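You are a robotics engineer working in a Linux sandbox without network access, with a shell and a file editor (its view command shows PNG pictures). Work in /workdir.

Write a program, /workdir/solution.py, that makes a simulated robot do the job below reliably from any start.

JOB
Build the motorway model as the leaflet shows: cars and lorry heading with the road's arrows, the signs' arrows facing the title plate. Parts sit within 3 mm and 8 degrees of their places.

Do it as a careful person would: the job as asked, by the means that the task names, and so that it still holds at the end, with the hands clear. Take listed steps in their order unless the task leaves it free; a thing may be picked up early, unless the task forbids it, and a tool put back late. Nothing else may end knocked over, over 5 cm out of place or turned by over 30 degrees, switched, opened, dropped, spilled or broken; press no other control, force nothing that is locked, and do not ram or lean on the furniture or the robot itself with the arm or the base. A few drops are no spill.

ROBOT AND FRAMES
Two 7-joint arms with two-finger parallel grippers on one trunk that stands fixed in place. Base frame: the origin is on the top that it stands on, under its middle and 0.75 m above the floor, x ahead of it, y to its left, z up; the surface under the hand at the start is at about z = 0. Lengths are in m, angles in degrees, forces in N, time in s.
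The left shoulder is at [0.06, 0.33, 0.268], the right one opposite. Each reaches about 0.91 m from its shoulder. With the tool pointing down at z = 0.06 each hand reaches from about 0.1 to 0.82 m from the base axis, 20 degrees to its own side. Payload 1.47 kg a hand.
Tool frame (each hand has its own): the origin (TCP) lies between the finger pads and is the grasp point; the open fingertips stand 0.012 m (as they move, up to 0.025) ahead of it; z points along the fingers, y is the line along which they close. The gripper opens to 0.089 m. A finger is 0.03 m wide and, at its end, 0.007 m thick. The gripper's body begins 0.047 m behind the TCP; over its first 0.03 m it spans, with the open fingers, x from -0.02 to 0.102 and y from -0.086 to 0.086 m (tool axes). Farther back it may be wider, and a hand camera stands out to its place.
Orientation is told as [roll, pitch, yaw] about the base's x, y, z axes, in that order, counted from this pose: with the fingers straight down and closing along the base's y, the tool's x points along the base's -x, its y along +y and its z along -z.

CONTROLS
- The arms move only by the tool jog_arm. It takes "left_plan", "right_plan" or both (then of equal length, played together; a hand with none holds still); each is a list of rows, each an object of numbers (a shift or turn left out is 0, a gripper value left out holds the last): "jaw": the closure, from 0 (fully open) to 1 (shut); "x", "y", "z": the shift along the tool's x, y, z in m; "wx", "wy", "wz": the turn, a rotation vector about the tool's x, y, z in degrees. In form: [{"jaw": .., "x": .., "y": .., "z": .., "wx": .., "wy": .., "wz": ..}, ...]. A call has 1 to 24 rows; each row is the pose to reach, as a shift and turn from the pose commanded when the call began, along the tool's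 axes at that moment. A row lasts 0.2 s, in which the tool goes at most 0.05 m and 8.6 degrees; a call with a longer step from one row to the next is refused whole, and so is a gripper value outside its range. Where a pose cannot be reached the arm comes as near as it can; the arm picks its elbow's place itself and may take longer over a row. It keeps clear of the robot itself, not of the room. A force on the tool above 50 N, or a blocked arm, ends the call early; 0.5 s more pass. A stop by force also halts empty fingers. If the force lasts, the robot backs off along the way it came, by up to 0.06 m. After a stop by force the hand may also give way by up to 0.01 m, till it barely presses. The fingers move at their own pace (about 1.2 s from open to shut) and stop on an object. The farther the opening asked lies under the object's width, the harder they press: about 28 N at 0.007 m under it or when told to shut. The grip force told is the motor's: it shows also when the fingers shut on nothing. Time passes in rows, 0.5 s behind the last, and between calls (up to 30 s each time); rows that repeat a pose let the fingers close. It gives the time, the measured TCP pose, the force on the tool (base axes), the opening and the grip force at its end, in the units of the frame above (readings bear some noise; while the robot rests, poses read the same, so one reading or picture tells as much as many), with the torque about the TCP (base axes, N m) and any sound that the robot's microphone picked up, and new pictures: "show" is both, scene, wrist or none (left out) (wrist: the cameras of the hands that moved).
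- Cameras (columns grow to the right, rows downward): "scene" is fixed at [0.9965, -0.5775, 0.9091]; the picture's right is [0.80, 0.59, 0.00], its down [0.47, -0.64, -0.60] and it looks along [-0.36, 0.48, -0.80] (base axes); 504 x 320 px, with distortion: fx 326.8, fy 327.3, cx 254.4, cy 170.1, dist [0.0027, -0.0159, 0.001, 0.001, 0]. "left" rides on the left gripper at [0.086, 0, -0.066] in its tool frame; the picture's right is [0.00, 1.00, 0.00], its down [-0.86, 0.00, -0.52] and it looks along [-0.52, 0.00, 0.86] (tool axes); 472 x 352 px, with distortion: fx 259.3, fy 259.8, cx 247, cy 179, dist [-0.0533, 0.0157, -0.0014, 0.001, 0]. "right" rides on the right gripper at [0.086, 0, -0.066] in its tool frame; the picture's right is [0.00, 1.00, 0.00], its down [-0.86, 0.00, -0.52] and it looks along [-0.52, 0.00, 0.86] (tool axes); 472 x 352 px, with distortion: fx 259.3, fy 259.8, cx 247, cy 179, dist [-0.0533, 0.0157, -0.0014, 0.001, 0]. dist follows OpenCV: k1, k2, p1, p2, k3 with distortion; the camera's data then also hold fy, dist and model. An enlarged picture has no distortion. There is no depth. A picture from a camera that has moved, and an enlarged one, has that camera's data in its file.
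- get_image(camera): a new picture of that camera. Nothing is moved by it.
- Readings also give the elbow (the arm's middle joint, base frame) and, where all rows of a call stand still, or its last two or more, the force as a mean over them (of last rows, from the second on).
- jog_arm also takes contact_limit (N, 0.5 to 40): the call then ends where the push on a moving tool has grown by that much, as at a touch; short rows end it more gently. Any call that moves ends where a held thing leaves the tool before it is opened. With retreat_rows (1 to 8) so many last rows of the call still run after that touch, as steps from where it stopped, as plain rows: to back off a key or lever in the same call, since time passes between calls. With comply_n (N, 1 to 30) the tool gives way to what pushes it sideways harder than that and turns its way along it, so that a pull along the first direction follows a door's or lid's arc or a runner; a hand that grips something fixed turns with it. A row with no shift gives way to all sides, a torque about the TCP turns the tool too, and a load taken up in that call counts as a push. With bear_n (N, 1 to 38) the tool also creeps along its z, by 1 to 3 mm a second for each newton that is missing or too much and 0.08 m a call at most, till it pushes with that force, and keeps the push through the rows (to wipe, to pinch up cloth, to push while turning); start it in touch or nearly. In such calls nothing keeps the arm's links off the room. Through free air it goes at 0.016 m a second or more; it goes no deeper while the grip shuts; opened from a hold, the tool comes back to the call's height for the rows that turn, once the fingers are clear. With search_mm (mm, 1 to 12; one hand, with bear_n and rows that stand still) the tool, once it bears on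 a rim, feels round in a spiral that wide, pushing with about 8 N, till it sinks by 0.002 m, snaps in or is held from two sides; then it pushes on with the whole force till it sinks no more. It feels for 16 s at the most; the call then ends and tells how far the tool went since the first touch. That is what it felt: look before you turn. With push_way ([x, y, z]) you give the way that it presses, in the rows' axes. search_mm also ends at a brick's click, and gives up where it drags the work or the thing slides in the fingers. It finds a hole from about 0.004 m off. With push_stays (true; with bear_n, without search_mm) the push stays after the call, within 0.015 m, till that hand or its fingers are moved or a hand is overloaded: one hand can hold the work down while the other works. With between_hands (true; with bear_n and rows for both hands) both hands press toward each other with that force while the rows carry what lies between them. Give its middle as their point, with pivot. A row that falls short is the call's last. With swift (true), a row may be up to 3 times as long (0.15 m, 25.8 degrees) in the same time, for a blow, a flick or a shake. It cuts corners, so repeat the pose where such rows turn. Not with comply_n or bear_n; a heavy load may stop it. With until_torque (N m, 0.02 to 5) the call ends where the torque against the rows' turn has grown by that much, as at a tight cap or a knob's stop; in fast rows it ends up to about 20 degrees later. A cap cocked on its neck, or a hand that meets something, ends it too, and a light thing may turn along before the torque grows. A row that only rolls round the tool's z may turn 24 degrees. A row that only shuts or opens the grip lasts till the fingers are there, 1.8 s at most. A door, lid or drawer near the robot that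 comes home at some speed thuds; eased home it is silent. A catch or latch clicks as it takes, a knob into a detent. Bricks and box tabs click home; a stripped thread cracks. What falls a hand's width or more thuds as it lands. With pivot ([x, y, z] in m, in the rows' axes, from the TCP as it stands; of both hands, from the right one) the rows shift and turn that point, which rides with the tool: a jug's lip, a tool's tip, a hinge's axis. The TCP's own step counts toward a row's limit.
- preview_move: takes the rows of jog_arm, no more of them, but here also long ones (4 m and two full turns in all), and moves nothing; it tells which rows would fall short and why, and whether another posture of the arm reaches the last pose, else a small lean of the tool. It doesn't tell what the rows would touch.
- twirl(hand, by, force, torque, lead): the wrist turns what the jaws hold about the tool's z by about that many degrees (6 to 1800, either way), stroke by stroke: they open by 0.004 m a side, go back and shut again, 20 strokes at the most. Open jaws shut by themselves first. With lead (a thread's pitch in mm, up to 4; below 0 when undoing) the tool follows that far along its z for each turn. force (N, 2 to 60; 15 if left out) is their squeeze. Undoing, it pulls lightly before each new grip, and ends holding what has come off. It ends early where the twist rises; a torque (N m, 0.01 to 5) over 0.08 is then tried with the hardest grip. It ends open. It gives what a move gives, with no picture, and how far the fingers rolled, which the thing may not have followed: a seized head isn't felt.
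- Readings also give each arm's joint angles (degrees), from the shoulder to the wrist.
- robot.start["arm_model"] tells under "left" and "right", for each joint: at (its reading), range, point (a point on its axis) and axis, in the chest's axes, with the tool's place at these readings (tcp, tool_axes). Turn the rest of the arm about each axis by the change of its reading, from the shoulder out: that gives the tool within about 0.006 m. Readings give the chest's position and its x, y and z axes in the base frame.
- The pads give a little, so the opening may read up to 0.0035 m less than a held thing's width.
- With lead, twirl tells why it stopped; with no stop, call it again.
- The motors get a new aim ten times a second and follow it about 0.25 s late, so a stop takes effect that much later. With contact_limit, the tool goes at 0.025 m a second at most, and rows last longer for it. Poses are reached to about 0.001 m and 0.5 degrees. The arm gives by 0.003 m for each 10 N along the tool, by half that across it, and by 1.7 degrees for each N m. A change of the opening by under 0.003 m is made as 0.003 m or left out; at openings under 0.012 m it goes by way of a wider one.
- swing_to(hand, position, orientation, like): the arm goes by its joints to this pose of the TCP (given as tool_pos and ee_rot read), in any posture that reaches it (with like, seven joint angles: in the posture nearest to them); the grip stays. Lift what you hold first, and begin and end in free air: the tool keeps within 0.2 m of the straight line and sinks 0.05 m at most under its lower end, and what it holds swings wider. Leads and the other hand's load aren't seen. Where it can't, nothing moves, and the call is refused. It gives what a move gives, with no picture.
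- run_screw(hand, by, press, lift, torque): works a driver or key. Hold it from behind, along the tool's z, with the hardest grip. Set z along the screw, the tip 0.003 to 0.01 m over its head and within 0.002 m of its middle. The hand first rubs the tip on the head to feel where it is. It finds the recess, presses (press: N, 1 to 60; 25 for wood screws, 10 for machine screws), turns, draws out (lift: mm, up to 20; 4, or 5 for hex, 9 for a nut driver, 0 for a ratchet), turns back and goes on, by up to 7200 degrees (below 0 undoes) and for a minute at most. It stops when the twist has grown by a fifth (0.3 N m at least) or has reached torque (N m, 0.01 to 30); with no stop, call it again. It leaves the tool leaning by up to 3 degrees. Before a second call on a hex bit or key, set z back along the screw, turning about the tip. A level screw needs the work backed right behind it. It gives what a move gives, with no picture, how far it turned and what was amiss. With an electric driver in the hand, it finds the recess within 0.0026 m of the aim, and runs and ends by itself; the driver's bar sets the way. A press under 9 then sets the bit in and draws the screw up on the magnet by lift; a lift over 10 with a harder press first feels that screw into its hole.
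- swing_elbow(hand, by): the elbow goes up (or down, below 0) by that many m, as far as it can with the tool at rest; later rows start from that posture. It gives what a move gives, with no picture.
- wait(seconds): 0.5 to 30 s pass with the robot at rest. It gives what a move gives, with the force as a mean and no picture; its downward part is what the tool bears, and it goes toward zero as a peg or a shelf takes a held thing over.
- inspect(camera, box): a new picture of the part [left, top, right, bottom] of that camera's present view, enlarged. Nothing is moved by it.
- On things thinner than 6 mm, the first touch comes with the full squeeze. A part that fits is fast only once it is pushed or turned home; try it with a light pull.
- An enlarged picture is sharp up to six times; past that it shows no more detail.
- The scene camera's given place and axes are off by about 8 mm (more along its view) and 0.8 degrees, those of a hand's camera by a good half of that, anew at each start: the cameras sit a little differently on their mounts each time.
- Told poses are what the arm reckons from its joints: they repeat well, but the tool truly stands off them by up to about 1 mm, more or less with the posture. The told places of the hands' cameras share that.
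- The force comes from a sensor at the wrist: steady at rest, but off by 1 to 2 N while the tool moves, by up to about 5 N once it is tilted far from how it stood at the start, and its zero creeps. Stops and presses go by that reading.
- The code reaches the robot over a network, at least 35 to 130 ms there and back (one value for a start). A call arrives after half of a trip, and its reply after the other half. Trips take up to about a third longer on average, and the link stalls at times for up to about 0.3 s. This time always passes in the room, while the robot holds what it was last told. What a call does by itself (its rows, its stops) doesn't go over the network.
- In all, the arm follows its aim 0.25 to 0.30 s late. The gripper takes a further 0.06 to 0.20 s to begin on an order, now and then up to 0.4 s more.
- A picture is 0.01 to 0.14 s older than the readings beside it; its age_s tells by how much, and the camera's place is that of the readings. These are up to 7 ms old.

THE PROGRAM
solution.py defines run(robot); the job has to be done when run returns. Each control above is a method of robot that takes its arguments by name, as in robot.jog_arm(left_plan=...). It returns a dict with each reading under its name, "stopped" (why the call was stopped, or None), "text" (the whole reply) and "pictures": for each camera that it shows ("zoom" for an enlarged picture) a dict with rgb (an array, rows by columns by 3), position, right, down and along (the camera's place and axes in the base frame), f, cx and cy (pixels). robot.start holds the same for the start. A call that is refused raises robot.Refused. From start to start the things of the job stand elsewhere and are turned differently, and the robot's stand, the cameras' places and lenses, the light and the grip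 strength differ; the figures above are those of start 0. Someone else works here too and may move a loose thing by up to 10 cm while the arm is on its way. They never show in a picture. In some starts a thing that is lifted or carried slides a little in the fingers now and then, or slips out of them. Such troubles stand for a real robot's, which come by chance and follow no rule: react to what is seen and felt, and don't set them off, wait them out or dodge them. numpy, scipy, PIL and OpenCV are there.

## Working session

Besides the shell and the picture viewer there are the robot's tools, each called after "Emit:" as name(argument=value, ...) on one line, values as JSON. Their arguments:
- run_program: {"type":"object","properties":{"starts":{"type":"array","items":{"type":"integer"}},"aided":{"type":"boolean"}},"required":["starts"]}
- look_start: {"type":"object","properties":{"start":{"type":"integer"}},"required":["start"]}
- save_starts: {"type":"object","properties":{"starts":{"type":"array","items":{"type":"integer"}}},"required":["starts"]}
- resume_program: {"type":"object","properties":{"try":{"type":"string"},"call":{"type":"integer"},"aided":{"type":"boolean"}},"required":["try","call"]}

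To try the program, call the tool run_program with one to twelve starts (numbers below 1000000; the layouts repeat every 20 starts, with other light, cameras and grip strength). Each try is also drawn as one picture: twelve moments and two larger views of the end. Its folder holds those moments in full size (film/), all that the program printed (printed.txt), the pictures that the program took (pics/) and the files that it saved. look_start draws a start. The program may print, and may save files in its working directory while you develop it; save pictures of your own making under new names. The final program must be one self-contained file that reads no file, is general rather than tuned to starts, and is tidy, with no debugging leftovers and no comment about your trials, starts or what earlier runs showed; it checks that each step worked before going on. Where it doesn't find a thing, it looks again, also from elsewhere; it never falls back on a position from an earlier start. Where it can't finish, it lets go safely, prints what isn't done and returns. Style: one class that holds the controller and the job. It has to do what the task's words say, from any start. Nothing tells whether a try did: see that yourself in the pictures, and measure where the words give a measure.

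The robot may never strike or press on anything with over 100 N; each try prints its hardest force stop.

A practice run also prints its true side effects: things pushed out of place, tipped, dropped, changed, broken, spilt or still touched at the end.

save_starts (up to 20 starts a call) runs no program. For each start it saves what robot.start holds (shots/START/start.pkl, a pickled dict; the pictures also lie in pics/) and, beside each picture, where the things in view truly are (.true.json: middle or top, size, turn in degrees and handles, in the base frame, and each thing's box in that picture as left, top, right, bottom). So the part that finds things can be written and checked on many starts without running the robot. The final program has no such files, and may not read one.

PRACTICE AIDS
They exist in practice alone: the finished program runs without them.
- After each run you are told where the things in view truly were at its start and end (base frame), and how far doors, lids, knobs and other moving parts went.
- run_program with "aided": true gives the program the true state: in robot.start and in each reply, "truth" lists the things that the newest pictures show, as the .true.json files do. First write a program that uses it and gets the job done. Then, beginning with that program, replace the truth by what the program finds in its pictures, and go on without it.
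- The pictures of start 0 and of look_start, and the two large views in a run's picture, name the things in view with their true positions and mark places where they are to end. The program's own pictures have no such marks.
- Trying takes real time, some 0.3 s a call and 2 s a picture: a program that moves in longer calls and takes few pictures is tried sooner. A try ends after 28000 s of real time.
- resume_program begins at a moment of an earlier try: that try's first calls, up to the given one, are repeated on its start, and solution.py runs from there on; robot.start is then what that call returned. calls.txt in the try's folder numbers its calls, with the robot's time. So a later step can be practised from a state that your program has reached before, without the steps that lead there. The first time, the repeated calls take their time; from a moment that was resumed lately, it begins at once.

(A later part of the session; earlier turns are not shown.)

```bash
        while parts := [part for part in self.missing() if part.searches < len(SEARCH_REACH)]:
            views = self.survey(self.bench_spots(parts, 0.03))
            if all(part.last is None for part in self.parts):
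                views = self.views
                guesses = [self.mat.pose @ shift(y=y) for y in (0, 0.04, -0.04)]
                found = best_fit(self.mat.shape, guesses, [self.staged(view) for view in views],
                                 (30, 30, 1), (0.1, 0.1, 4), (16, 10, 6, 3, 1.5))
                self.mat.pose = levelled(self.mat, found.pose)
            self.find(parts, views)
            for part in parts:
                part.searches += part.pose is None

    def find(self, parts, views):
        """Puts those of the missing parts on the map that the views show."""
        bare = [Record(**{**vars(view), "clear": None, "blockers": view.blockers + [
            (self.leaflet.shape, self.leaflet.pose)]}) for view in views]
        finds = []
        for name in dict.fromkeys(part.name for part in parts):
            wanted = [part for part in parts if part.name == name]
            part, spots = wanted[0], self.bench_spots(wanted, SEARCH_STEP)
            for other in self.standing():
                spots = spots[box_gap(carry(inverse(other.pose), spots), other.shape.box) > 3 * MM]
            proposals = [proposal for rest, sweep in zip(part.kind.rests, part.kind.sweeps)
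                         for proposal in propose(part.shape, rest, sweep,
                                                 sift(part.shape, rest, spots, bare, SEARCH_STEP),
                                                 bare, SEARCH_STEP)]
            for _, pose in sorted(proposals, key=lambda proposal: -proposal[0])[:6 + 4 * len(wanted)]:
                finds.append((self.refine(part, [pose], self.showing(part, pose, bare)), wanted))
        for found, wanted in sorted(finds, key=lambda find: -find[0].score):
            part = next((part for part in wanted if part.pose is None), None)
            if (part and found.score > FOUND - 0.04 * max(part.searches - 2, 0) and found.share > 0.4
                    and all(overlap(part.shape, found.pose, other.shape, other.pose) < 0.1
                            and overlap(other.shape, other.pose, part.shape, found.pose) < 0.1
                            for other in self.standing())):
                part.pose, part.sure, part.since = found.pose, False, views[0].number

    def showing(self, part, pose, views):
        """The views that have a part at this pose near their camera and in their picture."""
        middle = middle_of(part.shape, pose)
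        distances = [np.linalg.norm(view.pose[:3, 3] - middle) for view in views]
        near = [views[k] for k in np.argsort(distances) if distances[k] < 0.55 and in_picture(
            views[k], project(views[k], carry(inverse(views[k].pose), middle[None]))[0], 0).all()]
        return near[:4]

    def refine(self, part, guesses, views):
        """The best fit of a part near some guesses; if it stands upright, it stands on its floor."""
        found = best_fit(part.shape, guesses, views, (4, 4, 1.5), (5, 5, 10), (3, 2, 1.2, 0.7, 0.5))
        floors = self.floor(carry(found.pose, part.shape.corners))
        if (np.ptp(floors) == 0 and floors[0] < BASE_TOP and found.pose[2, 2] > np.cos(np.radians(5))
                and abs(found.pose[2, 3] - floors[0]) < 3 * MM):
            upright = levelled(Record(rest=shift(z=floors[0])), found.pose)
            found = best_fit(part.shape, [upright], views, (4, 4, 0.3), (0.3, 0.3, 10), (1.5, 0.8, 0.5))
        return found

    def recheck(self, part, view):
        """Finds a loose part anew in a close view, and raises an error if it is not where it was."""
        about = frame(middle_of(part.shape, part.pose))
        tilts = [np.eye(4)] + [turn(axis, angle) for axis in "xy" for angle in (12, -12)]
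        found = self.refine(part, [about @ tilt @ inverse(about) @ part.pose for tilt in tilts],
                            [self.staged(view, part)])
        before, sure = part.pose, part.sure
        if found.score > CERTAIN:
            part.pose = found.pose
        else:
            self.take_off_map(part)
            self.find([part], [view])
            if part.pose is None and found.score > FOUND:
                part.pose = found.pose
        distance, angle = apart(before @ part.kind.turns, before if part.pose is None else part.pose)
        if part.pose is None or distance.min() > 0.012 or angle.min() > 35:
            raise InterruptedError(f"the {part.name} is not where it was")
        part.pose, part.sure = part.pose @ inverse(part.kind.turns[angle.argmin()]), sure

    def review(self, view, but=None):
        """Takes parts off the map that the view should show well and does not."""
        for part in self.standing(but):
            if np.linalg.norm(middle_of(part.shape, part.pose) - view.pose[:3, 3]) < 0.36:
                found = best_fit(part.shape, [part.pose], [self.staged(view, part)], 2, 3, (2, 1, 0.6))
                if found.share > 0.75 and found.score < 0.17:
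                    print(f"A {part.name} has left its place.")
                    self.take_off_map(part)

    def identify(self, part):
        """Settles which way round a part lies, where its outline leaves that open."""
        for looks in range(4):
            views = [self.staged(view, part) for view in self.showing(
                part, part.pose, [view for view in self.views if view.number >= part.since])]
            ways = [self.refine(part, [part.pose @ way], views) for way in part.kind.alike]
            ways.sort(key=lambda way: -way.score - 0.03 * way.pose[2, 2])
            if part.kind.mark:
                marks = [mark_contrast(part.kind, way.pose, views) for way in ways]
                ways = ([way for way, mark in zip(ways, marks) if mark and mark > 0.22]
                        or [way for way, mark in zip(ways, marks) if mark is None] or ways)
            ways = [way for way in ways if way.score > ways[0].score - 0.09]
            if len(ways) == 1 or looks == 3:
                break
            normal = part.kind.mark.normal if part.kind.mark else np.eye(3)[0]
            normals = np.array([way.pose[:3, :3] @ normal for way in ways])
            middle = middle_of(part.shape, part.pose)
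            tools = np.concatenate([viewpoints(middle, distance, (10, 35, 50)) for distance in (0.2, 0.27)])
            eyes = (tools @ shift(*CAMERA))[:, :3, 3]
            facing = (unit(eyes - middle) @ normals.T).max(1)
            clear = unblocked(eyes, middle, self.staged(self.views[-1], part).blockers[1:])
            costs = np.where(clear & (facing > 0.45), 4 * (1 - facing) + self.likeness(tools) / 3, np.inf)
            if not self.attempt(self.look, self.arms, tools, costs, 1.5):
                break
            self.recheck(part, self.views[-1])
        if part.kind.mark and len(ways) > 1:
            ways.sort(key=lambda way: -way.pose[2, 2])
        part.pose, part.sure = ways[0].pose, True

    def look_model_over(self):
        """Sees that every part is still in its place."""
        for side in (1, -1):
            tools = viewpoints(self.base.pose[:3, 3] + 0.03 * UP, 0.3, (15, 30, 45))
            self.review(self.look(self.arms, tools, -2 * side * tools[:, :3, 0] @ self.base.pose[:3, 1], 1.0))

    # ------------------------------------------------------------ planning

    def best_move(self, arm, part, goals, surcharges, limit=np.inf):
        """The cheapest way for an arm to bring a part to one of some poses, if it costs less
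        than the limit."""
        best = Record(cost=limit, arm=None)
        holding = arm.load is part
        for grips in [arm.grips] if holding else grips_of(part.kind):
            boxes = gripper(grips.width, grips.opened, STAND_OFF)
            picks = grips.costs + (0 if holding else
                                   rough_cost(arm, part.shape, part.pose[None], grips, 40)[0] + arm.parked)
            puts = rough_cost(arm, part.shape, goals, grips, 30) + surcharges[:, None]
            rough = picks + puts.min(0)
            for batch in np.array_split(np.argsort(rough)[:1500], 15):
                batch = batch[rough[batch] < best.cost]
                if not len(batch):
                    break
                cost, joints = np.zeros(1), arm.joints[None]
                if not holding:
                    cost, joints = self.hardship(arm, part.pose @ grips.poses[batch], boxes, 0.008, part, 0.07)
                totals = puts[:, batch] + picks[batch] + cost + 0.08 * np.abs(joints - arm.joints).max(1)
                pairs = np.argsort(totals, axis=None)[:200]
                goal, grip = np.unravel_index(pairs[totals.flat[pairs] < best.cost], totals.shape)
                if len(goal):
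                    cost, final = self.hardship(arm, goals[goal] @ grips.poses[batch[grip]], boxes, 0.008, part, 0.07)
                    cost += totals[goal, grip] + 0.08 * np.abs(final - joints[grip]).max(1)
                    k = cost.argmin()
                    if cost[k] < best.cost:
                        best = Record(cost=cost[k], arm=arm, part=part, goal=goals[goal[k]], place=None,
                                      grip=grips.poses[batch[grip[k]]], width=grips.width, opened=grips.opened)
        return best

    def plan(self, place):
        """The move of a part to its place; or to a better place to take it from; or of a part
        that is in the way."""
        holder = self.holder()
        arms = [holder] if holder else self.arms
        parts = [holder.load] if holder else [part for part in self.loose() if part.name == place.name]
        best = Record(cost=np.inf, arm=None)
        for part, arm in product(parts, arms):
            if part.name == place.name:
                goals = self.base.pose @ place.pose @ part.kind.turns
                move = self.best_move(arm, part, goals, np.zeros(len(goals)), best.cost)
                if move.arm:
                    best, best.place = move, place
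        for part in parts:
            if best.cost > 6 + 10 * part.stagings:
                move = self.plan_rest(arms, part, best.cost, 4 + 10 * part.stagings)
                best = move if move.arm else best
        for part in [] if best.arm or holder or not parts else sorted(
                self.loose(), key=lambda other: apart(other.pose, parts[0].pose)[0])[1:4]:
            best = best if best.arm else self.plan_rest(arms, part)
        if not best.arm:
            raise InterruptedError(f"no way to bring a {place.name}")
        return best

    def plan_rest(self, arms, part, limit=np.inf, surcharge=0.0):
        """The cheapest move of a part to a free spot on the mat, best of all upright."""
        kind, radius = part.kind, np.linalg.norm(part.shape.size[:2]) / 2
        spots = carry(self.mat.pose, grid((0, 0, 0), self.mat.shape.size[:2] / 2 - min(radius + 0.01, 0.05), 0.02))
        gap = np.min([box_gap(carry(inverse(thing.pose), spots + 0.01 * UP), thing.shape.box)
                      for thing in (self.base, *self.standing(part))], axis=0)
        nearest = min(self.arms, key=lambda arm: np.linalg.norm(arm.points[0] - self.base.pose[:3, 3]))
        rests = np.array(kind.rests + kind.leans)
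        worse = np.array([0.0] + [8.0] * (len(kind.rests) - 1) + [2.0] * len(kind.leans))
        best = Record(cost=limit, arm=None)
        for arm in arms:
            costs = np.where(gap > radius + 0.008, 3 * shortfall(gap / (radius + 0.045)), np.inf)
            for shoulder in (arm.points[0], nearest.points[0]):
                costs += ((np.linalg.norm((spots - shoulder)[:, :2], axis=1) - 0.48) / 0.2) ** 4
            for _ in range(3):
                k = costs.argmin()
                goals = frame(spots[k]) @ turn("z", np.arange(0, 360, 30))[:, None] @ rests
                move = self.best_move(arm, part, goals.reshape(-1, 4, 4),
                                      np.tile(worse, 12) + costs[k] + surcharge, best.cost)
                best = move if move.arm else best
                costs[np.linalg.norm(spots - spots[k], axis=1) < 0.06] = np.inf
        return best

    # ------------------------------------------------------------ handling

    def stand_off(self, part, grip):
        """The grip, drawn back to where the camera has a good view of the part."""
        return grip @ shift(z=middle_of(part.shape, inverse(grip))[2] - STAND_OFF)

    def pick(self, move):
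        arm, part = move.arm, move.part
        self.open_to(arm, move.opened)
        self.travel(arm, part.pose @ self.stand_off(part, move.grip))
        view = self.picture(arm, 1.25)
        self.recheck(part, view)
        self.review(view, part)
        above, tool = part.pose @ self.stand_off(part, move.grip), part.pose @ move.grip
        boxes = gripper(move.width, move.opened, STAND_OFF)
        if self.hardship(arm, tool[None], boxes, 0.008, part)[0][0] > move.cost + 2:
            raise InterruptedError(f"the {part.name} needs another grip")
        stopped = self.jog(arm, [above, tool], contact_limit=6)
        if not stopped:
            self.play(arm, [{"jaw": 1.0}])
        if stopped or not -4.5 * MM < arm.opening - move.width < 3 * MM:
            trouble = stopped or f"the fingers shut to {arm.opening / MM:.0f} mm"
            arm.failures.append(tool)
            self.open_to(arm, max(move.opened, arm.opening + 0.006 * (not stopped)))
            self.jog(arm, [above])
            self.recheck(part, self.picture(arm, 1.25))
            raise InterruptedError(f"no grip on the {part.name}: {trouble}")
        arm.load, arm.held = part, inverse(move.grip)
        arm.grips = Record(width=move.width, opened=move.opened, poses=move.grip[None], costs=np.zeros(1))
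        self.take_off_map(part)

    def check_load(self, arm, view):
        """Sees how the part sits in the fingers, and raises an error if it has left them."""
        part = arm.load
        views = [Record(**{**vars(view), "blockers": view.blockers[:1]})]
        firm = best_fit(part.shape, [arm.pose @ arm.held], views, (1, 0.7, 0.7), (0.7, 1.2, 0.7),
                        (1.5, 1, 0.6, 0.4, 0.3), arm.pose)
        pads = shift(z=fingertip(arm.grips.width) - 0.008)
        slides = [shift(x, 0, z) @ pads @ turn("y", angle) @ inverse(pads)
                  for x, z, angle in product((0, 0.005, -0.005), (0, 0.005), (0, 10, -10))]
        slid = best_fit(part.shape, [arm.pose @ slide @ arm.held for slide in slides], views,
                        (4, 0.7, 4), (0.7, 8, 0.7), (2.5, 1.5, 1, 0.6, 0.4, 0.3), arm.pose)
        found = slid if slid.score > firm.score + 0.04 else firm
        if arm.opening < arm.grips.width - 5 * MM or found.score < 0.2 and arm.opening < 5 * MM:
            arm.load, part.last = None, arm.pose @ arm.held
            raise InterruptedError(f"the {part.name} has slipped out of the fingers")
        arm.held = inverse(arm.pose) @ found.pose
        arm.grips.poses = inverse(arm.held)[None]
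        view.blockers[1:] = [(part.shape, found.pose)]

    def check_base(self, view):
        """The base's pose in a close view; if it has been moved, it is sought and an error raised."""
        found = best_fit(self.base.pegged, [self.base.pose], [self.staged(view)], (2, 2, 0.6),
                         (0.1, 0.1, 0.5), (2.5, 1.5, 0.8, 0.5, 0.3))
        if found.support < 0.35:
            self.sight_base(view.arm)
            raise InterruptedError("the base was not where it had been")
        self.set_base(levelled(self.base, found.pose))
        return found.pose

    def deliver(self, move):
        """Brings the held part to the goal of a move and lets it go there."""
        arm, part, goal = move.arm, move.part, move.goal
        above = shift(z=part.kind.peg_height + 0.012)
        on_base = inverse(self.base.pose) @ goal
        self.travel(arm, above @ goal @ inverse(arm.held))
        for _ in range(3):
            view = self.picture(arm)
            self.check_load(arm, view)
            if move.place:
                goal = self.check_base(view) @ on_base
            tool = goal @ inverse(arm.held)
            distance, angle = apart(arm.pose, above @ tool)
            if distance < 0.004 and angle < 3:
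                break
            boxes = gripper(arm.grips.width, arm.grips.opened, STAND_OFF)
            if np.isinf(self.hardship(arm, tool[None], boxes, 0.008, part)[0][0]):
                raise InterruptedError(f"the {part.name} has slid too far in the fingers")
            self.jog(arm, [above @ tool])
        if move.place:
            self.seat(arm, tool)
        else:
            part.stagings += 1
            self.jog(arm, [shift(z=0.008) @ tool, shift(z=-0.003) @ tool], contact_limit=4)
        self.let_go(arm)
        view = self.picture(arm, 1.25)
        if move.place:
            self.check_seat(part, move.place, goal, view)
        else:
            if 0.5 < goal[2, 2] < 0.99:
                part.pose, part.sure = levelled(Record(rest=shift(z=MAT_TOP)), goal), False
            self.recheck(part, view)
        self.review(view, part)

    def seat(self, arm, tool):
        """Puts the held part on its peg and presses it home."""
        height = arm.load.kind.peg_height
        self.jog(arm, [shift(z=height + 0.003) @ tool])
        self.read(self.robot.wait(seconds=0.5))
        self.jog(arm, [shift(z=height) @ tool, tool], contact_limit=4)
        down = (-UP @ arm.pose[:3, :3]).tolist()
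        if arm.pose[2, 3] - tool[2, 3] > height - 1.5 * MM:
            self.play(arm, [{}] * 4, bear_n=PRESS, search_mm=4, push_way=down)
        else:
            self.play(arm, [{}] * 8, bear_n=PRESS, push_way=down)

    def let_go(self, arm):
        part = arm.load
        self.open_to(arm, arm.grips.opened)
        part.pose, part.since, arm.load = arm.pose @ arm.held, self.pictures, None
        self.jog(arm, [part.pose @ self.stand_off(part, inverse(arm.held))])

    def lower_and_let_go(self, arm):
        self.jog(arm, [shift(z=-(arm.pose @ arm.held)[2, 3]) @ arm.pose], contact_limit=4)
        self.let_go(arm)

    def check_seat(self, part, place, goal, view):
        """Sees that a part sits in its place, and raises an error if it does not."""
        found = best_fit(part.shape, [goal, part.pose], [self.staged(view, part)], (1.5, 1.5, 3), 3,
                         (2, 1.2, 0.7, 0.4, 0.3))
        distance, angle = apart(goal, found.pose)
        if found.score < FOUND or distance > 1.6 * MM or angle > 5:
            self.recheck(part, view)
            raise InterruptedError(f"the {part.name} sits {distance / MM:.1f} mm and {angle:.0f} degrees off")
        part.pose, part.place, place.part = goal, place, part
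        print(f"The {part.name} is in place.")


def run(robot):
    Builder(robot).run()
E
python3 - <<'E'
s=open('/workdir/src/f_builder.py').read()
s=s.replace('''        if error @ np.linalg.solve(slope @ self.covariance @ slope.T + noise, error) > 60 or not view.arm.lens[:3, 3].any():
            pass
''','')
open('/workdir/src/f_builder.py','w').write(s)
s=open('/workdir/src/b_shapes.py').read()
s=s.replace('''        leans=[resting(shape, lean) for lean in leans],''','''        sweeps=[360 // folds * (folds < 12)] + [360] * len(lying),
        leans=[resting(shape, lean) for lean in leans],''')
open('/workdir/src/b_shapes.py','w').write(s)
s=open('/workdir/src/e_arms.py').read()
s=s.replace('''def in_steps(''','''def in_survey_view(points):
    """Whether points, in the camera's axes, lie well within a survey picture and clear of the
    open fingers."""
    x, y = np.moveaxis(points[..., :2] / np.maximum(points[..., 2:], MM), -1, 0)
    return (np.abs(x) < 0.6) & (np.abs(y) < 0.44) & ((y < 0.1) | (np.abs(x) < 0.35 + y / 3))


def in_steps(''')
open('/workdir/src/e_arms.py','w').write(s)
E
python3 -c "import dev"; wc -l src/*; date
```

```text
  239 src/a_geom.py
  154 src/b_shapes.py
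  158 src/c_vision.py
  218 src/d_search.py
  216 src/e_arms.py
  778 src/f_builder.py
 1763 total
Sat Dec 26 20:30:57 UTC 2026
```

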